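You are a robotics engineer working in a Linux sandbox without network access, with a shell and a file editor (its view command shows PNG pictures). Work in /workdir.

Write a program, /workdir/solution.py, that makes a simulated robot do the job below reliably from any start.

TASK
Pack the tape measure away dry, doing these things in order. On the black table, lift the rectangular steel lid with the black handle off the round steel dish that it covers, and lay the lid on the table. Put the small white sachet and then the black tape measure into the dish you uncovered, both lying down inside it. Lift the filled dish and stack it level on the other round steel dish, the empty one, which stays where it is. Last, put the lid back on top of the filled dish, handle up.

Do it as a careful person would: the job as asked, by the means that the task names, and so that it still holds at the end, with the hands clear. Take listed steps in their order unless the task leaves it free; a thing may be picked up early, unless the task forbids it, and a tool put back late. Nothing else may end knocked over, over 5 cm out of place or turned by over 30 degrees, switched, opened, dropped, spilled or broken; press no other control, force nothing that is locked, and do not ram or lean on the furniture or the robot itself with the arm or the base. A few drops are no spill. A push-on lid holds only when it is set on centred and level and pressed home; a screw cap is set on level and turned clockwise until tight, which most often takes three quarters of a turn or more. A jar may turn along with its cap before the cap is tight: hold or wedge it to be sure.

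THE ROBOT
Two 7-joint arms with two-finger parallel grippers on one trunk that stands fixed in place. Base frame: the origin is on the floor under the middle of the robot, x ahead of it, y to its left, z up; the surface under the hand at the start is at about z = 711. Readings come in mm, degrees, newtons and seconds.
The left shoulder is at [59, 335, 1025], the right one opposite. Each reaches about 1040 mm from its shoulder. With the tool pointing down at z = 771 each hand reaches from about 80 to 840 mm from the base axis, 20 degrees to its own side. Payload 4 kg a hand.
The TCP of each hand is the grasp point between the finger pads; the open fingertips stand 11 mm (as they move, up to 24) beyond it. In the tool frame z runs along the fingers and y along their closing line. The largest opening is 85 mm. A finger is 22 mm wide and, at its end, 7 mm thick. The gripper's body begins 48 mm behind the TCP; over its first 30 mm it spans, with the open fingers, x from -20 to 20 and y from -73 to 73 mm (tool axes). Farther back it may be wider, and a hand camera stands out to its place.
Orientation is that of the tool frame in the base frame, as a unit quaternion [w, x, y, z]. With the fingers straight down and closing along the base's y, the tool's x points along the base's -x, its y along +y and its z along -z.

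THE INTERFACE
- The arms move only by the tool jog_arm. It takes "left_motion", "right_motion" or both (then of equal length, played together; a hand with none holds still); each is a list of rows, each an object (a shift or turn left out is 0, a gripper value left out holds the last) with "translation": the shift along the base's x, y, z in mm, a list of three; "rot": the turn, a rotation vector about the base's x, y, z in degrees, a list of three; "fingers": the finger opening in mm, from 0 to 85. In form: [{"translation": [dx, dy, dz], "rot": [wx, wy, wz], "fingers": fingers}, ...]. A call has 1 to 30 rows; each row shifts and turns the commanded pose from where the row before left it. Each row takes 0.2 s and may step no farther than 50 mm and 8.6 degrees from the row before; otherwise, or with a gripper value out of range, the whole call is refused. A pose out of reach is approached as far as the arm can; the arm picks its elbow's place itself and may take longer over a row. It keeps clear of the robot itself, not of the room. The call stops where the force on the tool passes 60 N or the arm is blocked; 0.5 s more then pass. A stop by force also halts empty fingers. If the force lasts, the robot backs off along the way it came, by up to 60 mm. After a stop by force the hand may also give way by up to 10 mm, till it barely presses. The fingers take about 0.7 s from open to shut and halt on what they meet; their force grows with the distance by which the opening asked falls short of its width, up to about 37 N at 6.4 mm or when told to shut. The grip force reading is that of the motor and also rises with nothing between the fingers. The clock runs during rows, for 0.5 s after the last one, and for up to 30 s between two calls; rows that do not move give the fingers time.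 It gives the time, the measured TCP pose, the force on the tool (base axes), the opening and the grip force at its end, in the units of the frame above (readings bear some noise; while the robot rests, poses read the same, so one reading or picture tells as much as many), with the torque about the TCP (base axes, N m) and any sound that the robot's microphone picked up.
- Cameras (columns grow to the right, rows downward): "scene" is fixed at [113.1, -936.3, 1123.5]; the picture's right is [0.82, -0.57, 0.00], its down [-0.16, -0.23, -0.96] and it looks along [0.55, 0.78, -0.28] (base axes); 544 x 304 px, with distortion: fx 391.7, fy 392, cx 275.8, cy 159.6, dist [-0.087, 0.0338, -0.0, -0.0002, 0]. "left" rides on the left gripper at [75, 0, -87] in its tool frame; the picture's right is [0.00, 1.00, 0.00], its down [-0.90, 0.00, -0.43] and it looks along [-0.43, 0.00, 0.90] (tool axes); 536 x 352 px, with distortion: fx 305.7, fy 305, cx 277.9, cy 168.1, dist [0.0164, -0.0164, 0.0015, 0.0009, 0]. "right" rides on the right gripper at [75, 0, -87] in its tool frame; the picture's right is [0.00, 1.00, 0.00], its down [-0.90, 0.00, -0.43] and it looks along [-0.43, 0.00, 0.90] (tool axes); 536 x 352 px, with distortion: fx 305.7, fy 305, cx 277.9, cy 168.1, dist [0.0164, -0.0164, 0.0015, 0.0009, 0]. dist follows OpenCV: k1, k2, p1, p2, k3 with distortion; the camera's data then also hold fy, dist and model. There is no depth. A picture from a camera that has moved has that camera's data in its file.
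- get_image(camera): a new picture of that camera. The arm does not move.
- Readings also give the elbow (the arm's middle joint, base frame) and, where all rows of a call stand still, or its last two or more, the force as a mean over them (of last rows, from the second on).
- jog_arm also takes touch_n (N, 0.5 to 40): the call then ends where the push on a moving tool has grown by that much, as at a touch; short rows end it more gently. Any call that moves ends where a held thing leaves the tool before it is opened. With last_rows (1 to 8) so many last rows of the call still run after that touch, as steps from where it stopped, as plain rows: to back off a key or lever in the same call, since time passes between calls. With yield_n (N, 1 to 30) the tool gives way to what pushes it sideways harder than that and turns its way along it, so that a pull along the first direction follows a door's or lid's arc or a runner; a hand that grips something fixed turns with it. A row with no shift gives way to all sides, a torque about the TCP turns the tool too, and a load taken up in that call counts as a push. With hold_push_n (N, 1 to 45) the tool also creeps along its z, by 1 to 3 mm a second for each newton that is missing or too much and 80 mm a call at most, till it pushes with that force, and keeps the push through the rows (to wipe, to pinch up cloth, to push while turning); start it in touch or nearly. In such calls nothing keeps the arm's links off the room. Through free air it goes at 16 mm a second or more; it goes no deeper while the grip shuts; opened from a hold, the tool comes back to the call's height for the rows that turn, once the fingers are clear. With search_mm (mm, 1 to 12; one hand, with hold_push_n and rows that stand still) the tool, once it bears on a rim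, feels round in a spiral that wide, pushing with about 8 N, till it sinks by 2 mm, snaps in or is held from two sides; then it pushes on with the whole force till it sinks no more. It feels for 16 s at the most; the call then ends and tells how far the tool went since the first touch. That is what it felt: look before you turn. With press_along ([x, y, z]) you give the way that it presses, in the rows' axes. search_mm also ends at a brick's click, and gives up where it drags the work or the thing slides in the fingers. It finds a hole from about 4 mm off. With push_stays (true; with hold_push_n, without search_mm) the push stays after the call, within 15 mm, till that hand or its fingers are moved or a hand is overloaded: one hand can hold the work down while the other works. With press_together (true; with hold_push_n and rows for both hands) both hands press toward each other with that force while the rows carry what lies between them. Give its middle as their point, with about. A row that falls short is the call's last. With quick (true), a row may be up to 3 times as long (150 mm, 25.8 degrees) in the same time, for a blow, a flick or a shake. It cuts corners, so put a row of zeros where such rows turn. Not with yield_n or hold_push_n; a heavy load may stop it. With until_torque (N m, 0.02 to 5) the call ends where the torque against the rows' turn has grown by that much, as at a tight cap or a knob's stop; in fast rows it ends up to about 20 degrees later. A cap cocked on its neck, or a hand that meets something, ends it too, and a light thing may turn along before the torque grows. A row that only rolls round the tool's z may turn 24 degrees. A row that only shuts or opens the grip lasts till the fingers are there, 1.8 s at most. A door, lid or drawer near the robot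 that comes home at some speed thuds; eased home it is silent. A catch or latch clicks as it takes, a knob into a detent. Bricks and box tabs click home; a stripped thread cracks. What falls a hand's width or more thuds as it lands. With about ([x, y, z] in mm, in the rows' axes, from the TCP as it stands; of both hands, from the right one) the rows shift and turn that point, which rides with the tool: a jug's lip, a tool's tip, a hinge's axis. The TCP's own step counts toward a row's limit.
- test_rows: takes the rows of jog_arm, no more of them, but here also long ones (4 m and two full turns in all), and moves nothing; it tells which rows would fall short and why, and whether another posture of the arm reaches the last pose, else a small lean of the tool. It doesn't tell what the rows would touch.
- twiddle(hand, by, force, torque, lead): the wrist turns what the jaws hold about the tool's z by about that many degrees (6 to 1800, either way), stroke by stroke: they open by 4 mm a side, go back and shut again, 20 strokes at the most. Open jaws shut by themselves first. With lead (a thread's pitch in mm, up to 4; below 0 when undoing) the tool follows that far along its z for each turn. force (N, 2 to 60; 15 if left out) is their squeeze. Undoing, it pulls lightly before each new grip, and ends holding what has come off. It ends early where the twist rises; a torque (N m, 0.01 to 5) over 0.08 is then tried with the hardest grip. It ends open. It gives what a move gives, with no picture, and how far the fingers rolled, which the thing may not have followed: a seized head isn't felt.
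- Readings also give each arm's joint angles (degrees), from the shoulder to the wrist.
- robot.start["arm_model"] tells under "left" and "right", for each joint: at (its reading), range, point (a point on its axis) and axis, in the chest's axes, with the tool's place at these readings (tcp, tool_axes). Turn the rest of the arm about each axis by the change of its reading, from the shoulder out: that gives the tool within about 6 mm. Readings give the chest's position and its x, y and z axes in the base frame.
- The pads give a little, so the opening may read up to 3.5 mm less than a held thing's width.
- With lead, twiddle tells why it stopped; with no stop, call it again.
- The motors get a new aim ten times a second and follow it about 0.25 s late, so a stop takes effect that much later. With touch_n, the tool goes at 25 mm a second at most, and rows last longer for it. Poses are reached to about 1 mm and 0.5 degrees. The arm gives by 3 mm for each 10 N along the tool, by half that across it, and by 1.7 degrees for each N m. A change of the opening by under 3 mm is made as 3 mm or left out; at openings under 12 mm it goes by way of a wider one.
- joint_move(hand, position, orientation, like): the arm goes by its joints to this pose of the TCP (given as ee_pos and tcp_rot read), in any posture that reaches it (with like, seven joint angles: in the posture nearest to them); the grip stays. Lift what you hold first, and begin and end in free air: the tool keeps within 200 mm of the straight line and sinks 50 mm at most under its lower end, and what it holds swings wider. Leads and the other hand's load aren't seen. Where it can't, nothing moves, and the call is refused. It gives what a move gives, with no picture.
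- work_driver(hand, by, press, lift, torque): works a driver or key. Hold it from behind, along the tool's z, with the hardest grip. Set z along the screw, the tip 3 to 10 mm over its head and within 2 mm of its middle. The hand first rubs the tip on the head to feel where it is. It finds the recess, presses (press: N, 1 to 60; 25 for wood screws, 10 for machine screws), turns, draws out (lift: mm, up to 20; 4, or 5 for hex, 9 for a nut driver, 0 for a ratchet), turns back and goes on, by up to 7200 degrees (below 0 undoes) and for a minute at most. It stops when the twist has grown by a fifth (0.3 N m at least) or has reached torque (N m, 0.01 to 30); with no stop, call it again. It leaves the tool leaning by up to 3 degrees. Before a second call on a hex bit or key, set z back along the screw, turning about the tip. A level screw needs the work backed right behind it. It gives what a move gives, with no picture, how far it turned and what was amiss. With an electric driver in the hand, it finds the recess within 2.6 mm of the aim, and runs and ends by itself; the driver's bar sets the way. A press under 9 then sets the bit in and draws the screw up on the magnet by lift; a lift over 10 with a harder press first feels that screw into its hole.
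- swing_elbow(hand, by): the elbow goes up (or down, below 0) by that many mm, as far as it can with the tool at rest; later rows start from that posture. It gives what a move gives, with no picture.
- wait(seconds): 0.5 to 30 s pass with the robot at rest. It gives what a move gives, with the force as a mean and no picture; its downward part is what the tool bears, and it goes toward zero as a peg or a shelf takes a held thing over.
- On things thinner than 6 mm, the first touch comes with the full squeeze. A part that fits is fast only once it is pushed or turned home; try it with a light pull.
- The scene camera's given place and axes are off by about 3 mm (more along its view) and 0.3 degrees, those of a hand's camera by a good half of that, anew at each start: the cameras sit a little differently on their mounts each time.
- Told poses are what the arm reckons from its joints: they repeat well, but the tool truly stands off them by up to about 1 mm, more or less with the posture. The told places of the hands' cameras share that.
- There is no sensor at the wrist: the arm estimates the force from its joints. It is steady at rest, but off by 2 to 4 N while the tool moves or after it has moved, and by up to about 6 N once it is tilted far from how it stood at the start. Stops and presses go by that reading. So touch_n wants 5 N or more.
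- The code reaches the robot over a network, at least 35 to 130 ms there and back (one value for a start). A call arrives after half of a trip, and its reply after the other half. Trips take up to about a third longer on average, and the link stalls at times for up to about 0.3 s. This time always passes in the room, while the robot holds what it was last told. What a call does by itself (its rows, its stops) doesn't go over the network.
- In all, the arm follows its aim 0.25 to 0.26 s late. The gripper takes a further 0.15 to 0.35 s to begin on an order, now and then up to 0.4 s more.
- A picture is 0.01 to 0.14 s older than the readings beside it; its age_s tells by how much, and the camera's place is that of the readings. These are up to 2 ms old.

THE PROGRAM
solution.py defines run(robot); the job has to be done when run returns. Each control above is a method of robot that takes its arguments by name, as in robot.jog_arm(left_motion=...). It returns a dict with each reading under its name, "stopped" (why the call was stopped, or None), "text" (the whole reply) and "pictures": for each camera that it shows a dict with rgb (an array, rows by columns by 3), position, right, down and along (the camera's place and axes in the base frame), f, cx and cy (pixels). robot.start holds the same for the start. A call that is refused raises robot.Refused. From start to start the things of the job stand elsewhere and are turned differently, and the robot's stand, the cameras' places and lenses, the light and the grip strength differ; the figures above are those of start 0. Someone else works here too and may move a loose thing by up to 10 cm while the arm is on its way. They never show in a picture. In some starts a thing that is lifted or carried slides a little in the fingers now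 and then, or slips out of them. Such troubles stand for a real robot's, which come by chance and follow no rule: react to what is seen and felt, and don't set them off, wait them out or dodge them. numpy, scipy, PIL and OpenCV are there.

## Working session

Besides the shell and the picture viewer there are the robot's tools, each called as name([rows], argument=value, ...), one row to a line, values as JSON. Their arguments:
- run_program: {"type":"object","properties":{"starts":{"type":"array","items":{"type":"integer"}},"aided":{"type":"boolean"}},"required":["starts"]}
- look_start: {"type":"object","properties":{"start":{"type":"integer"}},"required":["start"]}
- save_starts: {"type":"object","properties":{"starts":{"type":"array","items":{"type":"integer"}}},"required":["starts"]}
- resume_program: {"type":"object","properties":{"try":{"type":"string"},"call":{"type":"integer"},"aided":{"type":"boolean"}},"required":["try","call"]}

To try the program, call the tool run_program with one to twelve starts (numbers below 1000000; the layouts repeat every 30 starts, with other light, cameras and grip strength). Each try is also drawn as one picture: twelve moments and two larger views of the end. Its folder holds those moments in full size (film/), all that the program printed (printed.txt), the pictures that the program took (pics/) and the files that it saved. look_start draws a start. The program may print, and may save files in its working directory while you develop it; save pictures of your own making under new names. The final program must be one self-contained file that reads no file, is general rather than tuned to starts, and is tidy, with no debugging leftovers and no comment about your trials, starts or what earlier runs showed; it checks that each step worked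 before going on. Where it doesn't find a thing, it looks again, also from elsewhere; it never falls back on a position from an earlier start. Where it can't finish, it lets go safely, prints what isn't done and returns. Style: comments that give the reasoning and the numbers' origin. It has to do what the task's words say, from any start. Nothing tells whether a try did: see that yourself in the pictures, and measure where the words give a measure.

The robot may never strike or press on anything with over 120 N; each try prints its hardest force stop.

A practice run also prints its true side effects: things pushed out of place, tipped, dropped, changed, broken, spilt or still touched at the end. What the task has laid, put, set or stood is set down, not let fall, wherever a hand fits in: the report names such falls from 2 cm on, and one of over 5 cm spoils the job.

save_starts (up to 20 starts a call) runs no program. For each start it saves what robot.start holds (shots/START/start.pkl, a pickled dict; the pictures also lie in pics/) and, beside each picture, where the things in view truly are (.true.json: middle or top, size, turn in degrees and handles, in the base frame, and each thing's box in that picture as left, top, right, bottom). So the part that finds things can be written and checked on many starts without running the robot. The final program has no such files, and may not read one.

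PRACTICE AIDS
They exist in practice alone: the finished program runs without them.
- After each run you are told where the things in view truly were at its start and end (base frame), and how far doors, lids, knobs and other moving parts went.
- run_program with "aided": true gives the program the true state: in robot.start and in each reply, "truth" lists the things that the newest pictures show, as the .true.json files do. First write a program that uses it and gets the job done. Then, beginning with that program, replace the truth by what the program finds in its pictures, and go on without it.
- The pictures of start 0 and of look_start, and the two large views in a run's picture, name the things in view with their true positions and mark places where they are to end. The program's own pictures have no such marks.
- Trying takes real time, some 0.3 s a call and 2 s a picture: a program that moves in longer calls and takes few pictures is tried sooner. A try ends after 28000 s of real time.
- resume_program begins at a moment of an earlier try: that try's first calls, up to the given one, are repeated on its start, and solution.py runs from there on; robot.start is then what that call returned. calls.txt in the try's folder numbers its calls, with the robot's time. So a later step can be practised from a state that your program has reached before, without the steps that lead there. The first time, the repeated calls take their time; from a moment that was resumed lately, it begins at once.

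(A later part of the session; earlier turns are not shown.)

```bash
cd /workdir && cat src/30_arm.py src/40_plan.py
```

```text
# ---------------------------------------------------------------------------------------------
# The arms
# ---------------------------------------------------------------------------------------------

TOOL_DOWN = np.diag([1.0, -1.0, -1.0])
CAMERA_AT = np.array([75.0, 0.0, -87.0])        # in the tool frame, as the robot's data give it
CAMERA_ALONG = np.array([-0.43, 0.0, 0.903])
CAMERA_DOWN = np.array([-0.903, 0.0, -0.43])
OPEN = 85.0
CLEAR_Z = TABLE + 140       # an empty hand's TCP passes over all things of the job (up to 105 high)
SWING_Z = TABLE + 215       # a joint move may sink 50 mm and still clears the clutter (133 high)


def tool_axes(pose):
    """Rotation matrices of one or many tool poses."""
    angles = np.asarray(pose, float)[..., 3:6] * [1, -1, 1]
    flat = Rotation.from_euler("ZYX", angles.reshape(-1, 3), degrees=True).as_matrix()
    return (flat @ TOOL_DOWN).reshape(*angles.shape[:-1], 3, 3)


def tool_pose(at, axes, heading):
    """The pose with this rotation matrix whose heading is within half a turn of the given one."""
    turn, pitch, roll = Rotation.from_matrix(axes @ TOOL_DOWN).as_euler("ZYX", degrees=True)
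    return np.array([*at, heading + wrap(turn - heading), -pitch, roll])


def shifted(pose, by):
    pose = np.array(pose, float)
    pose[..., :3] += by
    return pose


def backed(pose, distance):
    """The pose drawn back along the fingers."""
    return shifted(pose, -distance * tool_axes(pose)[..., 2])


class Hand:
    """One arm. Postures are reckoned with the elbow straight up, which every transit restores."""

    def __init__(self, body, name):
        self.body, self.name = body, name
        self.side = 1 if name == "left" else -1
        start = body.robot.start
        model = start["arm_model"][name]
        joints = np.array(model["point"])
        self.shoulder = np.array([*joints[0, :2], joints[1, 2]]) + start["chest position"]
        self.upper = np.linalg.norm(joints[3] - joints[1])
        self.fore = np.linalg.norm(joints[5] - joints[3])
        self.length = np.linalg.norm(model["tcp"] - joints[5])
        self.rest = np.array([420.0, self.side * 400.0, 1010.0, -self.side * 70.0, 0.0, 0.0])
        self.asked = OPEN
        self.barred = []        # poses that the arm would not take, as those near its own trunk

    def read(self, key):
        return self.body.reading[f"{self.name}_{key}"]

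    @property
    def opening(self):
        return self.read("width")

    @property
    def pose(self):
        """The measured pose. Of the headings a full turn apart, it is the one that joint 7 tells."""
        w, x, y, z = self.read("tcp_rot")
        at = np.array(self.read("ee_pos"))
        wound = self.bearing(at) - self.side * self.read("joint angles")[6]
        return tool_pose(at, Rotation.from_quat([x, y, z, w]).as_matrix(), wound)

    def bearing(self, points):
        """The direction from the shoulder to each point, seen from above."""
        d = np.asarray(points)[..., :2] - self.shoulder[:2]
        return np.degrees(np.arctan2(d[..., 1], d[..., 0]))

    def unwound(self, poses):
        """The same poses with their headings within half a turn of the arm's direction."""
        poses = np.array(poses, float)
        bearing = self.bearing(poses)
        poses[..., 3] = bearing + wrap(poses[..., 3] - bearing)
        return poses

    def posture(self, poses):
        """Joint angles for these poses, and how far the wrist then is from the shoulder."""
        poses = np.asarray(poses, float)
        axes = tool_axes(poses)
        wrist = poses[..., :3] - self.length * axes[..., 2] - self.shoulder
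        span = np.linalg.norm(wrist, axis=-1)
        a, b = self.upper, self.fore
        c = np.clip(span, a - b + 1, a + b - 0.01)
        turn = np.arctan2(wrist[..., 1], wrist[..., 0])
        elbow = np.pi - np.arccos((a * a + b * b - c * c) / (2 * a * b))
        lift = np.arccos(wrist[..., 2] / span) - np.arccos((a * a + c * c - b * b) / (2 * a * c))
        forearm = Rotation.from_euler("ZY", np.stack([turn, lift + elbow], -1).reshape(-1, 2))
        m = np.swapaxes(forearm.as_matrix().reshape(axes.shape), -1, -2) @ axes
        joints = [-self.side * turn, lift, np.zeros_like(turn), elbow,
                  self.side * np.arctan2(m[..., 1, 2], m[..., 0, 2]),
                  np.arccos(np.clip(m[..., 2, 2], -1, 1)),
                  self.side * np.arctan2(-m[..., 2, 1], m[..., 2, 0])]
        return np.degrees(np.stack(joints, -1)), span

    def strain(self, poses):
        """0 for an easy pose, growing toward the joints' ends and the wrist's singular place
        (joint 6 at 0), infinite beyond. The margins leave room for the arm's own elbow drift.
        It also grows as the wrist comes within 200 mm of where the other hand is parked."""
        q, span = self.posture(poses)
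        full = self.upper + self.fore
        parked = np.linalg.norm(backed(poses, self.length)[..., :2] - self.rest[:2] * [1, -1], axis=-1)
        total = (np.maximum(200 - parked, 0) / 40) ** 2
        for value, easy, end in ((span, full - 30, full - 2.5), (q[..., 3], 128, 141),
                                 (q[..., 5], 35, 12), (q[..., 5], 100, 113),
                                 (np.abs(q[..., 4]), 65, 110), (np.abs(q[..., 6]), 105, 160)):
            part = np.maximum((value - easy) / (end - easy), 0)
            total = total + np.where(part > 1, np.inf, part ** 2)
        for barred in self.barred:
            change = np.abs(poses - barred)
            total = total + 20 * ((change[..., :2].max(-1) < 50) & (change[..., 3:].max(-1) < 20))
        return total

    def path_strain(self, start, ends):
        """The worst strain on the straight ways from one pose to each of the others."""
        share = np.linspace(0, 1, 7)[:, None, None]
        return self.strain(start + share * (np.atleast_2d(ends) - start)).max(0)

    def rows(self, poses, step, turn):
        """jog_arm rows from the present pose through these, of at most `step` mm, `turn` degrees."""
        rows, here = [], self.pose
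        for goal in poses:
            change = np.asarray(goal, float) - here
            count = max(np.linalg.norm(change[:3]) / step, np.abs(change[3:]).sum() / turn, 1)
            way = here + np.linspace(0, 1, int(np.ceil(count)) + 1)[:, None] * change
            axes = tool_axes(way)
            turns = Rotation.from_matrix(axes[1:] @ np.swapaxes(axes[:-1], 1, 2))
            rows += [{"translation": t.tolist(), "rot": r.tolist()}
                     for t, r in zip(np.diff(way[:, :3], axis=0), turns.as_rotvec(degrees=True))]
            here = way[-1]
        return rows

    def jog(self, rows, **options):
        """Play the rows; returns why the robot stopped early, or None."""
        for i in range(0, len(rows), 30):
            stopped = self.body.call("jog_arm", **{f"{self.name}_motion": rows[i:i + 30]}, **options)
            if stopped:
                return stopped
        return None

    def off(self, pose):
        """Distance and angle between the hand and a pose."""
        here = self.pose
        turn = Rotation.from_matrix(tool_axes(pose) @ tool_axes(here).T)
        return np.linalg.norm(here[:3] - pose[:3]), np.degrees(turn.magnitude())

    def move(self, *poses, step=40.0, turn=8.0, opening=None):
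        """Go through the poses in straight lines; not arriving is a Trouble."""
        rows = self.rows(poses, step, turn)
        if opening is not None:
            rows[0]["fingers"] = float(opening)
        stopped = self.jog(rows)
        if not stopped and self.off(poses[-1])[0] > 2:      # a stretched arm takes longer to settle
            stopped = self.jog([{"translation": [0, 0, 0]}])
        if not stopped and self.off(poses[-1])[0] > 2:      # rows count from the aim, not the place
            stopped = self.jog(self.rows(poses[-1:], step, turn))
        distance, angle = self.off(poses[-1])
        if stopped or distance > 5 or angle > 3:
            if "held thing" not in (stopped or ""):         # a lost load is no fault of the pose
                self.barred.append(poses[-1])
            raise Trouble(f"the {self.name} hand did not arrive: {stopped or 'out of reach'}")

    def trim(self, pose):
        """Take out the millimetre or two by which a longer move misses."""
        distance, angle = self.off(pose)
        if distance > 0.9 or angle > 0.6:
            self.move(pose)

    def feel(self, pose, force=6.0):
        """Creep toward the pose until the hand or its load touches something. Returns how far
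        short of the pose that was, or None without a touch. The force reading is off by up to
        4 N while moving, so a touch is at least 6 N, and it counts once it repeats."""
        last = np.inf
        while self.jog(self.rows([pose], 4.0, 2.0), touch_n=force):
            short = self.off(pose)[0]
            if last - short < 4:
                return short
            last = short
        if self.off(pose)[0] > 5:
            raise Trouble(f"the {self.name} hand cannot reach so far")
        return None

    def grip(self, opening):
        self.asked = opening
        self.jog([{"fingers": float(opening)}])

    def view(self):
        picture = self.body.robot.get_image(camera=self.name)["pictures"][self.name]
        return View(picture, self.pose[:3], tool_axes(self.pose), self.opening)

    def follows(self, *poses):
        """Whether the robot's own solver gets through these poses from its present posture."""
        rows = self.rows(poses, 150.0, 25.0)[:30]
        reply = self.body.robot.test_rows(**{f"{self.name}_motion": rows})
        return "fall short" not in reply["text"]

    def raised(self, pose, height):
        """The pose lifted to at least that height, and drawn in as far as the reach then needs."""
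        pose = shifted(pose, max(height - pose[2], 0) * UP)
        inward = -heading_vector(self.bearing(pose))
        while self.posture(pose)[1] > self.upper + self.fore - 8:
            pose = shifted(pose, 8 * inward)
        return pose

    def swing_to(self, pose):
        """A joint move to the pose that ends with the elbow up."""
        x, y, z, w = Rotation.from_matrix(tool_axes(pose)).as_quat().tolist()
        stopped = self.body.call("joint_move", hand=self.name, position=pose[:3].tolist(),
                                 orientation=[w, x, y, z], like=self.posture(pose)[0].tolist())
        if stopped:
            self.barred.append(pose)
            raise Trouble(f"the {self.name} arm did not swing round: {stopped}")

    def travel(self, pose, opening=OPEN):
        """Bring the empty hand to a pose, passing over everything on the table."""
        pose, here = self.unwound(pose), self.pose
        drift = np.abs(self.posture(here)[0] - self.read("joint angles"))[[2, 4, 6]].max()
        way = [self.raised(here, CLEAR_Z), self.raised(pose, CLEAR_Z), pose]
        if (drift < 25 and np.abs(pose - here)[3] < 60
                and np.isfinite(self.path_strain(way[0], way[1])[0]) and self.follows(*way)):
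            self.move(way[0])
            self.move(*way[1:], opening=opening)
            return
        if here[2] < SWING_Z - 5:
            self.jog(self.rows([way[0], self.raised(here, SWING_Z)], 40.0, 8.0))
            if self.pose[2] < CLEAR_Z:
                raise Trouble(f"the {self.name} hand cannot rise")
        self.swing_to(self.raised(pose, SWING_Z))
        self.move(*way[1:], opening=opening)

    def park(self):
        """Out to its own side, clear of the things and of the other arm."""
        if self.off(self.rest)[0] > 20:
            self.travel(self.rest)

    def go(self, pose, opening=OPEN):
        """Only one hand is over the table at a time."""
        self.body.other(self).park()
        self.travel(pose, opening)


class Body:
    """The robot with its latest readings."""

    def __init__(self, robot):
        self.robot, self.reading = robot, robot.start
        self.hands = [Hand(self, "left"), Hand(self, "right")]

    def other(self, hand):
        return self.hands[hand is self.hands[0]]

    def call(self, control, **arguments):
        """Returns why the call was stopped or refused, or None."""
        try:
            self.reading = getattr(self.robot, control)(**arguments)
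        except self.robot.Refused as refusal:
            return str(refusal)
        return self.reading["stopped"]


# ---------------------------------------------------------------------------------------------
# Choosing grips and places
# ---------------------------------------------------------------------------------------------

APPROACH = 75.0     # from this far back along the fingers the gripped point is in mid-picture
OVER = 18.0         # what is carried passes this far above the highest thing in its way
WALL_HOLD = 26.0    # how far the pads reach down the dish's wall


@dataclass
class Grip:
    """How a kind of thing is held: the opening on the way in; the openings asked for in turn until
    the fingers halt on it; the readings that mean it is held; the opening to let go; the room the
    hand needs; and how far the thing is carried between two looks at it."""
    wide: float
    asked: tuple
    holds: tuple
    loose: float
    room: float
    leg: float


GRIPS = {
    "lid": Grip(32.0, (0.0,), (4.0, 14.0), 28.0, 3.0, 110.0),
    # Asking for 4 mm under its length or its width holds the sachet without the full squeeze.
    "sachet": Grip(60.0, (36.0, 28.0), (29.0, 52.0), 50.0, 3.0, np.inf),
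    "tape": Grip(78.0, (0.0,), (49.0, 72.0), 68.0, 2.0, np.inf),
    # A dish that slides in the fingers sags, and would drag what it passes over. Short legs keep
    # that under the 50 mm by which other things may end out of place.
    "dish": Grip(20.0, (0.0,), (2.0, 11.0), 16.0, 0.0, 45.0),
}


def hand_points(opening):
    """Points on the hand's outside, in the tool frame: pads, links, body, wrist and camera."""
    half, tip = opening / 2, fingertip(opening)
    finger = np.vstack([grid([-11, 0, 11], [half, half + 7], tip - np.array([0, 12, 24, 36])),
                        grid([-14, 14], [half + 18], [tip - 42]),
                        grid([-20, 0, 20], [half + 31], [tip - 58, tip - 80])])
    ring = 42 * heading_vector(np.arange(0, 360, 45))
    return np.vstack([finger, finger * [1, -1, 1], grid([-20, 20], [-35, 0, 35], [-48, -63]),
                      ring - 78 * UP, ring - 130 * UP, ring - 190 * UP,
                      CAMERA_AT + grid([-20, 20], [-22, 22], [-15, 15])])


def in_base(poses, points):
    """Tool-frame points in the base frame, for each pose."""
    poses = np.asarray(poses, float)
    return points @ np.swapaxes(tool_axes(poses), -1, -2) + poses[..., None, :3]


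def box_gap(points, length, width, height):
    """Distance from points to a box that stands on the origin; below 0 inside it."""
    over = np.abs(points - height / 2 * UP) - np.array([length, width, height]) / 2
    return np.linalg.norm(np.maximum(over, 0), axis=-1) + np.minimum(over.max(-1), 0)


def gap(thing, points):
    """Distance from points to a thing. A dish counts as solid under its wall, not under its floor."""
    p = thing.to_local(points)
    if thing.kind == "dish":
        r, z = np.hypot(p[..., 0], p[..., 1]), p[..., 2]
        wall = np.clip((z - FLOOR_Z) / (RIM_Z - FLOOR_Z), 0, 1) * (RIM_R - FLOOR_R) + FLOOR_R - 2
        beside = np.maximum(wall - r, r - RIM_R)
        return np.where(z > RIM_Z, np.hypot(np.maximum(beside, 0), z - RIM_Z), beside)
    if thing.kind == "lid":
        return np.minimum(box_gap(p, *LID_SIZE, LID_PLATE),
                          box_gap(p, 2 * BAR_HALF + BAR_WIDTH, BAR_WIDTH, LID_BAR + BAR_WIDTH / 2))
    return box_gap(p, *(SACHET_SIZE if thing.kind == "sachet" else TAPE_SIZE))


def crowding(points, things, least, enough=8.0):
    """A cost for each set of points: 0 with `enough` more room than `least`, infinite under it."""
    room = np.full(points.shape[:-2], np.inf)
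    for thing in things:
        room = np.minimum(room, gap(thing, points).min(-1))
    return np.where(room < least, np.inf, np.clip(1 - (room - least) / enough, 0, 1) ** 2)


def pinch_poses(point, angles, width, depth, lowest):
    """Poses that have `point` between the pads, `depth` short of the fingertips, lifted where a
    corner of the opened or closing fingertips would come below the height `lowest`."""
    poses = np.hstack([np.tile(point, (len(angles), 1)), angles])
    poses = backed(poses, fingertip(width) - depth)
    corners = grid([-11, 11], [-width / 2 - 16, width / 2 + 16], [fingertip(width)])
    low = in_base(poses, corners)[..., 2].min(-1)
    return shifted(poses, np.maximum(lowest - low, 0)[:, None] * UP)


def rolled_first(angles):
    """Tool angles for rows of heading, pitch and roll in which the hand is rolled first and then
    pitched about its closing line, so that the pads stay parallel to the heading."""
    turns = Rotation.from_euler("ZXY", angles[:, [0, 2, 1]] * [1, 1, -1], degrees=True)
    return turns.as_euler("ZYX", degrees=True) * [1, -1, 1]


def grasps(thing):
    """Poses that grip a level thing, each with a cost. Leaning hands reach farther, but cost more."""
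    if thing.kind == "lid":
        # Across the bar, which lies 17 mm up the pads so that a small slide does not lose it.
        # The bar is round, so the hand may lean about it as well as along it.
        angles = grid([thing.yaw, thing.yaw + 180], np.arange(0, 51, 5), np.arange(-35, 36, 7))
        poses = pinch_poses(thing.at + LID_BAR * UP, rolled_first(angles), BAR_WIDTH, 17,
                            thing.at[2] + LID_PLATE + 4)
        return poses, angles[:, 1] / 30 + np.abs(angles[:, 2]) / 15
    if thing.kind == "sachet":
        # By two opposite edges, fingertips on the table. A pitched finger meets the 4 mm edge
        # with its lower corner only, so that corner goes beside the sachet's middle, or at the
        # end of the arm's reach nearer to its end.
        options = grid(thing.yaw + np.arange(0, 360, 7.5), [0, *np.arange(15, 67, 3)], [0], [0, 6, 11])
        angles, nearer = options[:, :3], options[:, 3]
        askew = np.abs(wrap(angles[:, 0] - thing.yaw, 90))
        lengthwise = np.abs(wrap(angles[:, 0] - thing.yaw, 180)) < 45
        pitch = np.radians(angles[:, 1])
        poses = pinch_poses(thing.at, angles, SACHET_SIZE[0], 0, thing.at[2])
        ahead = np.where(pitch > 0, 11 * np.cos(pitch) - 1.5 / np.tan(pitch + 1e-6), 0) - nearer
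        return (shifted(poses, ahead[:, None] * heading_vector(angles[:, 0])),
                angles[:, 1] / 30 + (askew / 18) ** 2 + 0.3 * lengthwise + (nearer / 5) ** 2)
    if thing.kind == "tape":
        # Along the belt clip the pads meet two plain faces. Across it one pad would bear on the
        # lock slide, and on one diagonal on the hook; those are for a tape out of easier reach.
        # The open fingers have 11 mm of room a side, and may give up 5 of it to pass clutter.
        options = grid(thing.yaw + np.arange(0, 360, 7.5), np.arange(0, 61, 5),
                       [0, -7, 7, -14, 14], [0, -5, 5])
        angles, aside = options[:, :3], options[:, 3]
        closing = wrap(angles[:, 0] - 90 - thing.yaw, 180)
        awkward = np.interp(closing, [-90, -75, -60, -22, -15, -7, 0, 7, 15, 30, 60, 75, 90],
                            [7, 8, 14, 14, 2, 0.5, 0, 0.5, 2, 8, 9, 8, 7])
        poses = pinch_poses(thing.at + TAPE_MIDDLE, rolled_first(angles), TAPE_SIZE[0], 11,
                            thing.at[2] + 4)
        return (shifted(poses, aside[:, None] * heading_vector(angles[:, 0] + 90)),
                angles[:, 1] / 30 + np.abs(angles[:, 2] / 7) ** 3 + awkward + np.abs(aside) / 8)
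    # The dish by its wall, the pads parallel to it. The filled dish weighs about 5 N, 70 mm from
    # the pads; a weak grip of 20 N bears that moment only over most of the wall's 30 mm.
    where, flip, pitch = grid(np.arange(0, 360, 10), [-1, 1], [0, 10, 20, 30]).T
    angles = rolled_first(np.stack([where + 90 * flip, pitch, flip * WALL_LEAN], -1))
    rim = thing.at + (RIM_R - 2) * heading_vector(where) + RIM_Z * UP
    depth = (WALL_HOLD - 11 * np.sin(np.radians(pitch))) / np.cos(np.radians(pitch))
    return backed(np.hstack([rim, angles]), (fingertip(5.0) - depth)[:, None]), pitch / 10


def easiest(hands, cost, *stages):
    """The hand, and its pose at each stage, for which the cost and the strains add up to the least."""
    total = np.array([cost + sum(hand.strain(hand.unwound(poses)) for poses in stages) for hand in hands])
    which, index = np.unravel_index(np.argmin(total), total.shape)
    if not np.isfinite(total[which, index]):
        raise Trouble("neither hand reaches there")
    return hands[which], *(hands[which].unwound(poses[index]) for poses in stages)


def goals_at(point):
    """Goals are rows of x, y, z, yaw, cost: here one place, turned any way."""
    return grid(*np.reshape(point, (3, 1)), np.arange(0, 360, 10), [0])


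def goals_on_table(kind, table, things, place_cost):
    """Places that lie wholly on bare table and leave the hands room at the other things."""
    chart, room = table
    half = np.abs(outline(kind)).max(0)[:2]
    # Points at most 18 mm apart: with 10 mm of room at each, nothing lies between them.
    foot = grid(*(np.linspace(-h, h, int(h / 9) + 2) for h in half), [0])
    if kind == "dish":
        foot = foot[np.linalg.norm(foot, axis=1) < RIM_R]
    spots = chart.points(TABLE)[::8, ::8][room[::8, ::8] > half.min() / 2]
    for thing in things:
        spots = spots[~thing.spans(spots)]
    cost = np.repeat(place_cost(spots), 12)
    spots, yaw = np.repeat(spots, 12, 0), np.tile(np.arange(0, 180, 15), len(spots))
    margin = sample(room, chart.cells(spin(foot, yaw[:, None]) + spots[:, None])).min(1)
    ok = (margin > 10) & np.isfinite(cost)
    spots, yaw, cost, margin = spots[ok], yaw[ok], cost[ok], margin[ok]
    foot = spin(foot, yaw[:, None]) + spots[:, None]
    cost += (2 * np.clip(1 - (margin - 10) / 25, 0, 1) ** 2
             + 5 * crowding(foot, [thing.grounded for thing in things], 8, 55))
    goals = np.column_stack([spots, yaw, cost])[np.argsort(cost)[:200]]
    return np.vstack([goals, goals + [0, 0, 0, 180, 0]])


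def stretch(hand, points):
    """How hard it is for the hand to work 40 mm over each point."""
    return np.min([hand.strain(np.column_stack([points + 40 * UP, hand.bearing(points),
                                                np.tile([pitch, 0], (len(points), 1))])) + pitch / 30
                   for pitch in (0, 15, 30, 45)], 0)


def onward_cost(hands, spots, target):
    """For each spot, how hard it is to take a thing from there to the target with one hand."""
    return (np.linalg.norm(spots - target.at, axis=1) / 400
            + np.min([stretch(hand, spots) + np.minimum(stretch(hand, target.at[None]), 20)
                      for hand in hands], 0))


def goals_inside(kind, dish, others):
    """Places on the dish's floor. The tape is higher than the wall, so it must not lie on the
    sachet. It goes 23 mm off the middle, where it leaves the lid leaning least, and then reaches
    5 mm beyond the middle; the sachet keeps clear of that."""
    size, radii = (SACHET_SIZE, [28, 32, 36]) if kind == "sachet" else (TAPE_SIZE, [5, 11, 17, 23])
    radius, where, yaw = grid(radii, np.arange(0, 360, 30), np.arange(0, 360, 15)).T
    at = dish.at + radius[:, None] * heading_vector(where) + FLOOR_Z * UP
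    face = grid(np.linspace(-0.5, 0.5, 13), np.linspace(-0.5, 0.5, 13), [0]) * size
    foot = spin(np.vstack([face, outline(kind)]), yaw[:, None]) + at[:, None] + 2 * UP
    if kind == "sachet":
        middle = np.linalg.norm((foot - dish.at)[..., :2], axis=-1).min(1)
        cost = np.where(middle < 9, np.inf, ((20 - middle) / 6) ** 2)
    else:
        cost = ((23 - radius) / 10) ** 2
    cost += crowding(foot, [dish], 1.5, 4.0) + 3 * crowding(foot, others, 2.0)
    return np.column_stack([at, yaw, cost])[np.isfinite(cost)]


def carried(pose, thing, goals):
    """The tool poses that bring a thing, held at `pose`, to each goal, keeping it level."""
    turn = goals[:, 3] - thing.yaw
    return np.column_stack([goals[:, :3] + spin(pose[:3] - thing.at, turn), pose[3] + turn,
                            np.tile(pose[4:], (len(goals), 1))])


def moved_with(pose, before, after):
    """The tool pose that stands to the thing `after` as `pose` does to the thing `before`."""
    return tool_pose(after.to_base(before.to_local(pose[:3])),
                     after.axes @ before.axes.T @ tool_axes(pose), pose[3])


@dataclass
class Plan:
    """One way to move a thing: the hand, its poses to grip and to let go, and the goal reached."""
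    cost: float
    hand: Hand
    pick: np.ndarray
    place: np.ndarray
    goal: np.ndarray


def plan_place(hand, pick, thing, goals, others, height):
    """The best goal for a thing that is held at `pick` and carried with its foot at `height`."""
    places = hand.unwound(carried(pick, thing, goals))
    cost = goals[:, 4] + hand.strain(places) + np.abs(places[:, 3] - pick[3]) / 150
    ok = np.flatnonzero(np.isfinite(cost))
    if len(ok):
        grip = GRIPS[thing.kind]
        cost[ok] += crowding(in_base(places[ok], hand_points(grip.loose)), others, grip.room)
        ok = np.argsort(cost)[:60]
        above = shifted(places[ok], (height - goals[ok, 2:3]) * UP)
        total = cost[ok] + hand.path_strain(shifted(pick, (height - thing.at[2]) * UP), above)
        best = np.argmin(total)
        if np.isfinite(total[best]):
            return Plan(total[best], hand, pick, places[ok[best]], goals[ok[best]])
    return None


def plan_transfer(hands, thing, goals, near_pick, near_place, height, extra_cost):
    """The cheapest hand, grip and goal. Grips are tried from the cheapest on, until one alone
    costs more than the best whole plan so far."""
    grip, options = GRIPS[thing.kind], []
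    poses, base_cost = grasps(thing)
    for hand in hands:
        picks = hand.unwound(poses)
        cost = base_cost + np.maximum(hand.strain(picks), hand.strain(backed(picks, APPROACH)))
        picks, cost = picks[np.isfinite(cost)], cost[np.isfinite(cost)]
        if len(picks):
            shell = hand_points(grip.wide)
            points = in_base(picks, np.vstack([shell, shell - APPROACH / 2 * UP]))
            cost += crowding(points, near_pick, grip.room) + extra_cost(picks, points)
            options += [(c, hand, p) for c, p in zip(cost, picks) if np.isfinite(c)]
    best = None
    for cost, hand, pick in sorted(options, key=lambda option: option[0]):
        if best and cost >= best.cost:
            break
        plan = plan_place(hand, pick, thing, goals, near_place, height)
        if plan and (not best or cost + plan.cost < best.cost):
            best = replace(plan, cost=cost + plan.cost)
    return best


def view_poses(hand, point, distance, slant):
    """Poses from which the hand's camera has `point` a little above mid-picture, clear of the
    fingers, from about that distance and that angle off the vertical; each with a cost."""
    angles = grid(np.arange(0, 360, 15), np.arange(-25, 86, 10), np.arange(-45, 46, 15))
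    poses = np.hstack([np.zeros((len(angles), 3)), angles])
    axes = tool_axes(poses)
    sight = axes @ (CAMERA_ALONG - 0.12 * CAMERA_DOWN)
    sight /= np.linalg.norm(sight, axis=1, keepdims=True)
    poses[:, :3] = point - distance * sight - axes @ CAMERA_AT
    poses = hand.unwound(poses)
    cost = hand.strain(poses) + ((np.degrees(np.arccos(-sight[:, 2])) - slant) / 12) ** 2
    ok = np.isfinite(cost) & (poses[:, 2] > CLEAR_Z - 15)
    return poses[ok], cost[ok]
```

```bash
cd /workdir && cat src/50_sight.py
```

```text
# ---------------------------------------------------------------------------------------------
# Keeping track of the things
# ---------------------------------------------------------------------------------------------

KINDS = {"lid": "lid", "dish": "dish", "spare": "dish", "sachet": "sachet", "tape": "tape"}
CONTENTS = ("tape", "sachet")
MOVED = 120.0       # someone may move a thing by 100 mm; it is looked for this far round
LID_RISE = 4.0      # the tape's clip stands 5 mm over the rim and props the lid's middle up by this


class Scene:
    """Where the things are, as far as the hand cameras have shown. The dish is the one that the
    lid covers at the start, the spare is the other one."""

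    def __init__(self, body):
        self.body = body
        self.known = {}         # name: where it was last seen
        self.table = None       # the chart of the bare table
        self.mistaken = []      # finds that a closer look did not bear out

    # --- what the known places mean ----------------------------------------------------------

    def others(self, *names):
        return [thing for name, thing in self.known.items() if name not in names]

    def seen(self, name):
        """The dish is at first only presumed, under the lid."""
        return name in self.known and self.known[name].score > 0

    def inside(self, name):
        """Whether it lies flat on the dish's floor."""
        if name not in self.known or "dish" not in self.known:
            return False
        thing, dish = self.known[name], self.known["dish"]
        x, y, z = dish.to_local(thing.at)
        return (np.hypot(x, y) < FLOOR_R - 10 and abs(z - FLOOR_Z) < 8
                and np.hypot(*(thing.lean - dish.lean)) < 12 and not self.standing(name))

    def standing(self, name):
        return name in self.known and self.known[name].look.startswith("standing")

    def riders(self, name):
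        """The things that go along with it."""
        return [n for n in CONTENTS if name == "dish" and self.inside(n)]

    def under(self, name, cover):
        """Whether one thing is hidden by the other."""
        low, high = self.known.get(name), self.known.get(cover)
        return bool(low and high and high.at[2] > low.at[2] + 7 and high.apart(low) < 60)

    def lid_aside(self):
        """Whether the lid lies flat on the table."""
        lid = self.known["lid"]
        return lid.at[2] < TABLE + 8 and lid.tilt < 6

    def nested(self):
        """Whether the dish is in the spare, seated or wedged; one that rides on the rim leans more."""
        dish, spare = self.known.get("dish"), self.known.get("spare")
        return self.under("spare", "dish") and dish.apart(spare) < 35 and dish.tilt < 12

    def covered(self):
        """Whether the lid is on the dish, centred and leaning no more than the tape makes it."""
        lid, dish = self.known["lid"], self.known["dish"]
        return lid.apart(dish) < 8 and abs(lid.at[2] - dish.at[2] - RIM_Z - LID_RISE) < 8 and lid.tilt < 9

    def update(self, name, thing):
        """Note a thing's new place; what lies in it goes along."""
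        last = self.known.get(name)
        for rider in self.riders(name):
            self.known[rider] = self.known[rider].following(last.at, thing.at, thing.axes @ last.axes.T)
        self.known[name] = thing

    # --- finding things in pictures ----------------------------------------------------------

    def rests(self, name, views, low, high):
        """Where the thing may rest within a box: height, corners, the thing that bears it, and the
        views without what stands higher. The dish only gets into the spare by being carried."""
        places = [(TABLE, low, high, None)]
        if name == "lid":
            places.append((TABLE + RIM_Z, low, high, None))
        if name == "lid" and self.nested():
            places.append((TABLE + FLOOR_Z + RIM_Z + LID_RISE, low, high, None))
        bearers = ["dish", "spare", "lid"] if name in CONTENTS else []
        if name == "dish" and name in self.known and self.known[name].at[2] > TABLE + 5:
            bearers = ["spare"]
        for bearer in bearers:
            thing = self.known.get(bearer)
            rise, reach = (LID_PLATE, 100) if bearer == "lid" else (FLOOR_Z, 55)
            if thing and np.all((low - reach < thing.at[:2]) & (thing.at[:2] < high + reach)):
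                places.append((thing.at[2] + rise, thing.at[:2] - reach, thing.at[:2] + reach, bearer))
        for z, low, high, bearer in places:
            above = [t for n, t in self.known.items() if n not in (name, bearer) and name != "lid"
                     and t.at[2] + HEIGHTS[t.kind] > z + 5 and not self.under(n, bearer)]
            yield z, low, high, bearer, [view.without(above) for view in views]

    def fits(self, name, views, box):
        """The best few level fits in each view, on each thing that may bear it, each with its view.
        The camera's errors differ from view to view by more than the width of a sharp edge, so
        the views are not pooled."""
        kind, last = KINDS[name], self.known.get(name)
        for z, low, high, bearer, masked in self.rests(name, views, *box):
            look = "sachet on steel" if name == "sachet" and bearer else kind
            for view in masked:
                guesses, least = search(kind, look, view, z, low, high), 0
                if last and abs(last.at[2] - z) < 7:
                    guesses.append(replace(last.level, at=np.array([*last.at[:2], z]), look=look))
                if name == "dish" and bearer:   # the empty spare fits one 14 mm higher nearly as well
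                    spare = search(kind, look, view, TABLE, low, high)[0]
                    least = refine(spare, [view], (3, 3, 0, 0, 0, 0)).score + 0.1
                for guess in guesses:
                    fit = refine(guess, [view], (3, 3, 0, 3, 0, 0))
                    if name == "sachet" and not bearer:
                        fit.score *= paper_likeness(fit, view)
                    if fit.score > least and self.possible(name, fit) and self.borne(name, fit, bearer):
                        yield fit, view

    def borne(self, name, fit, bearer):
        """One view hardly tells a small thing's height, but it can only be on what is below it."""
        if bearer:
            return self.known[bearer].spans(fit.at)
        low = [thing for thing in self.others(*CONTENTS) if thing.at[2] < TABLE + 8]
        return name not in CONTENTS or not any(thing.spans(fit.at) for thing in low)

    def possible(self, name, fit):
        """A leaning thing is propped up, not sunk into the table, and a dish in the very place of
        the spare is the spare."""
        spare, flat = self.known.get("spare"), fit.at[2] < TABLE + 6
        lowest = fit.to_base(0.7 * outline(fit.kind))[:, 2].min()
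        return (lowest > TABLE - 5 and fit.tilt < (1 if flat else 40)
                and not (name == "dish" and flat and spare and fit.apart(spare) < RIM_R)
                and all(fit.apart(wrong) > 25 for wrong in self.mistaken))

    def leaning(self, name, fits):
        """The best of the level fits, or a leaning one that scores clearly better. A slight lean
        is common; a wide one, after a fall, is only tried when nothing level fits well."""
        level, view = fits[0]
        best, seeds = level, [(level, view, (3,) * 6, level.score + (0.1 if name == "tape" else 0.03))]
        if level.score < level.shape.enough + 0.12:
            needed = max(level.score + 0.15, level.shape.enough + 0.08)
            seeds += [(fit, view, (8, 8, 10, 8, 12, 12), needed) for fit, view in fits[:4]]
        for guess, view, spread, needed in seeds:
            fit = refine(guess, [view], spread)
            if fit.score > max(best.score, needed) and fit.tilt > 1.5 and self.possible(name, fit):
                best = fit
        return best

    def locate(self, name, views, anywhere=False, level=False):
        """Find the thing in these views, near where it last was or anywhere; True if found."""
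        last = self.known.get(name)
        box = WORK_AREA if anywhere or not last else (last.at[:2] - MOVED, last.at[:2] + MOVED)
        fits = sorted(self.fits(name, views, box), reverse=True, key=lambda f: (
            f[0].score - f[0].shape.enough + 0.05 * bool(last and f[0].apart(last) < 8)))
        if not fits:
            return False
        best = fits[0][0] if level or name == "sachet" else self.leaning(name, fits)
        if best.score < best.shape.enough:
            return False
        if last:
            best.yaw = last.yaw + wrap(best.yaw - last.yaw, best.shape.period)
        self.update(name, best)
        if name == "lid" and best.at[2] > TABLE + 30 and not self.seen("dish"):
            self.known["dish"] = Thing("dish", best.grounded.at)
        if last and best.apart(last) > 8:
            for rider in self.riders(name):     # it may have been turned as well
                self.locate(rider, views)
        return True

    def fit_tumbled(self, views, point, reach):
        """The best fit of a tape whose clip does not show. Black on black, its silhouette is faint
        and like others in any one view, so here the views are pooled and the clutter is masked."""
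        chart, room = self.table
        views = [view.without(self.mistaken).for_black(chart.points(TABLE + 3)[room < 1]) for view in views]
        rests = self.rests("tape", views, point[:2] - reach, point[:2] + reach)
        fits = [refine(guess, masked, (3, 3, 0, 8, 0, 0)) for z, low, high, _, masked in rests
                for look in TUMBLED for guess in search_tumbled(look, masked, z, low, high)]
        return max(fits, key=lambda fit: fit.score, default=Thing("tape", point))

    # --- taking the pictures -----------------------------------------------------------------

    def look_at(self, point, distance, slant, unlike=()):
        """A view of the point by the hand that gets there most easily, from another side than
        the views `unlike`."""
        options = []
        for hand in self.body.hands:
            poses, cost = view_poses(hand, point, distance, slant)
            change = poses - hand.pose
            cost += np.linalg.norm(change[:, :3], axis=1) / 300 + np.abs(change[:, 3:]).sum(1) / 120
            for view in unlike:
                apart = np.linalg.norm(in_base(poses, CAMERA_AT[None])[:, 0] - view.position, axis=1)
                cost += 8 * np.clip(1 - apart / (0.6 * distance), 0, 1)
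            options += [(c, hand, pose) for c, pose in zip(cost, poses)]
        if not options:
            raise Trouble("no hand can look there")
        _, hand, pose = min(options, key=lambda option: option[0])
        hand.go(pose)
        return hand.view()

    def look_round(self, point, distance):
        """Three views of the point: from above and from two sides."""
        views = []
        for slant in (8, 28, 28):
            views.append(self.look_at(point, distance, slant, views))
        return views

    def survey(self, aside=0.0):
        """Six overlapping views of the whole table from 430 mm up, shifted by `aside`."""
        views = []
        for hand, y in zip(self.body.hands, (210, -110)):
            for x, pitch in ((470, 25), (640, 25), (790, 33)):
                hand.go(np.array([x - aside, y + aside, 1030, 0, pitch, 0]))
                views.append(hand.view())
        return views

    def look_near(self, name):
        """Look for a thing from above its last place, then from the side; the view that showed it."""
        point, views = self.known[name].at, []
        for distance, slant in ((300 if name == "lid" else 260, 8), (340, 28)):
            views.append(self.look_at(point, distance, slant, views))
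            if self.locate(name, views[-1:]):
                return views[-1]
        return None

    def look_for_tumbled(self):
        """A tape that falls on a rim turns over and bounces by up to 170 mm. The likeliest places
        in views from afar are looked at from nearer by. Returns a view that showed it."""
        point = self.known["tape"].grounded.at
        wide = self.look_round(point, 380)
        for _ in range(3):
            guess = self.fit_tumbled(wide, point, 190)
            views = self.look_round(guess.at + 20 * UP, 270)
            if self.locate("tape", views):
                return views[0]
            fit = self.fit_tumbled(views, guess.at, 30)
            if fit.score > fit.shape.enough:
                self.update("tape", fit)
                return views[0]
            self.mistaken.append(guess)
        return None

    def look_everywhere(self, name):
        """Survey the table from two sets of places. A find has to be borne out from nearer by."""
        before = dict(self.known)
        for aside in (0, 70):
            views = self.survey(aside)
            while len(self.mistaken) < 4 and self.locate(name, views, anywhere=True):
                view = self.look_near(name)
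                if view:
                    return view
                self.mistaken.append(self.known.pop(name))
                self.known.update(before)
        return None

    def seek(self, name):
        """Look for a thing near its last place, then all over the table; the view that showed it."""
        looks = [partial(self.look_everywhere, name)]
        if name in self.known:
            looks[:0] = [partial(self.look_near, name)] + [self.look_for_tumbled] * (name == "tape")
        for look in looks:
            try:
                view = look()
            finally:
                self.mistaken.clear()
            if view:
                return view
        raise Trouble(f"the {name} is not to be seen")

    def review(self, names):
        """Look at these things again, unless they are hidden. One view shows a dish's contents."""
        view = None
        for name in names:
            by_tape = name == "sachet" and self.inside("sachet") and self.inside("tape")
            if (self.under(name, "lid") or self.under(name, "dish")
                    or by_tape and self.known[name].apart(self.known["tape"]) < 15):
                continue
            if view and self.inside(name) and self.locate(name, [view]):
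                continue
            try:
                view = self.seek(name)
            except Trouble:
                if not by_tape:
                    raise
                # A sachet that was in the dish and is nowhere else has got under the tape.
                self.known[name] = replace(self.known[name], at=self.known["tape"].at)

    def take_stock(self):
        """Survey the table: the things of the job, and the room between them."""
        views = self.survey()
        for name in ("lid", "spare", "sachet", "tape"):
            if not self.locate(name, views, anywhere=True) and name in ("lid", "spare"):
                self.seek(name)
        self.table = free_table(views, self.others())
```

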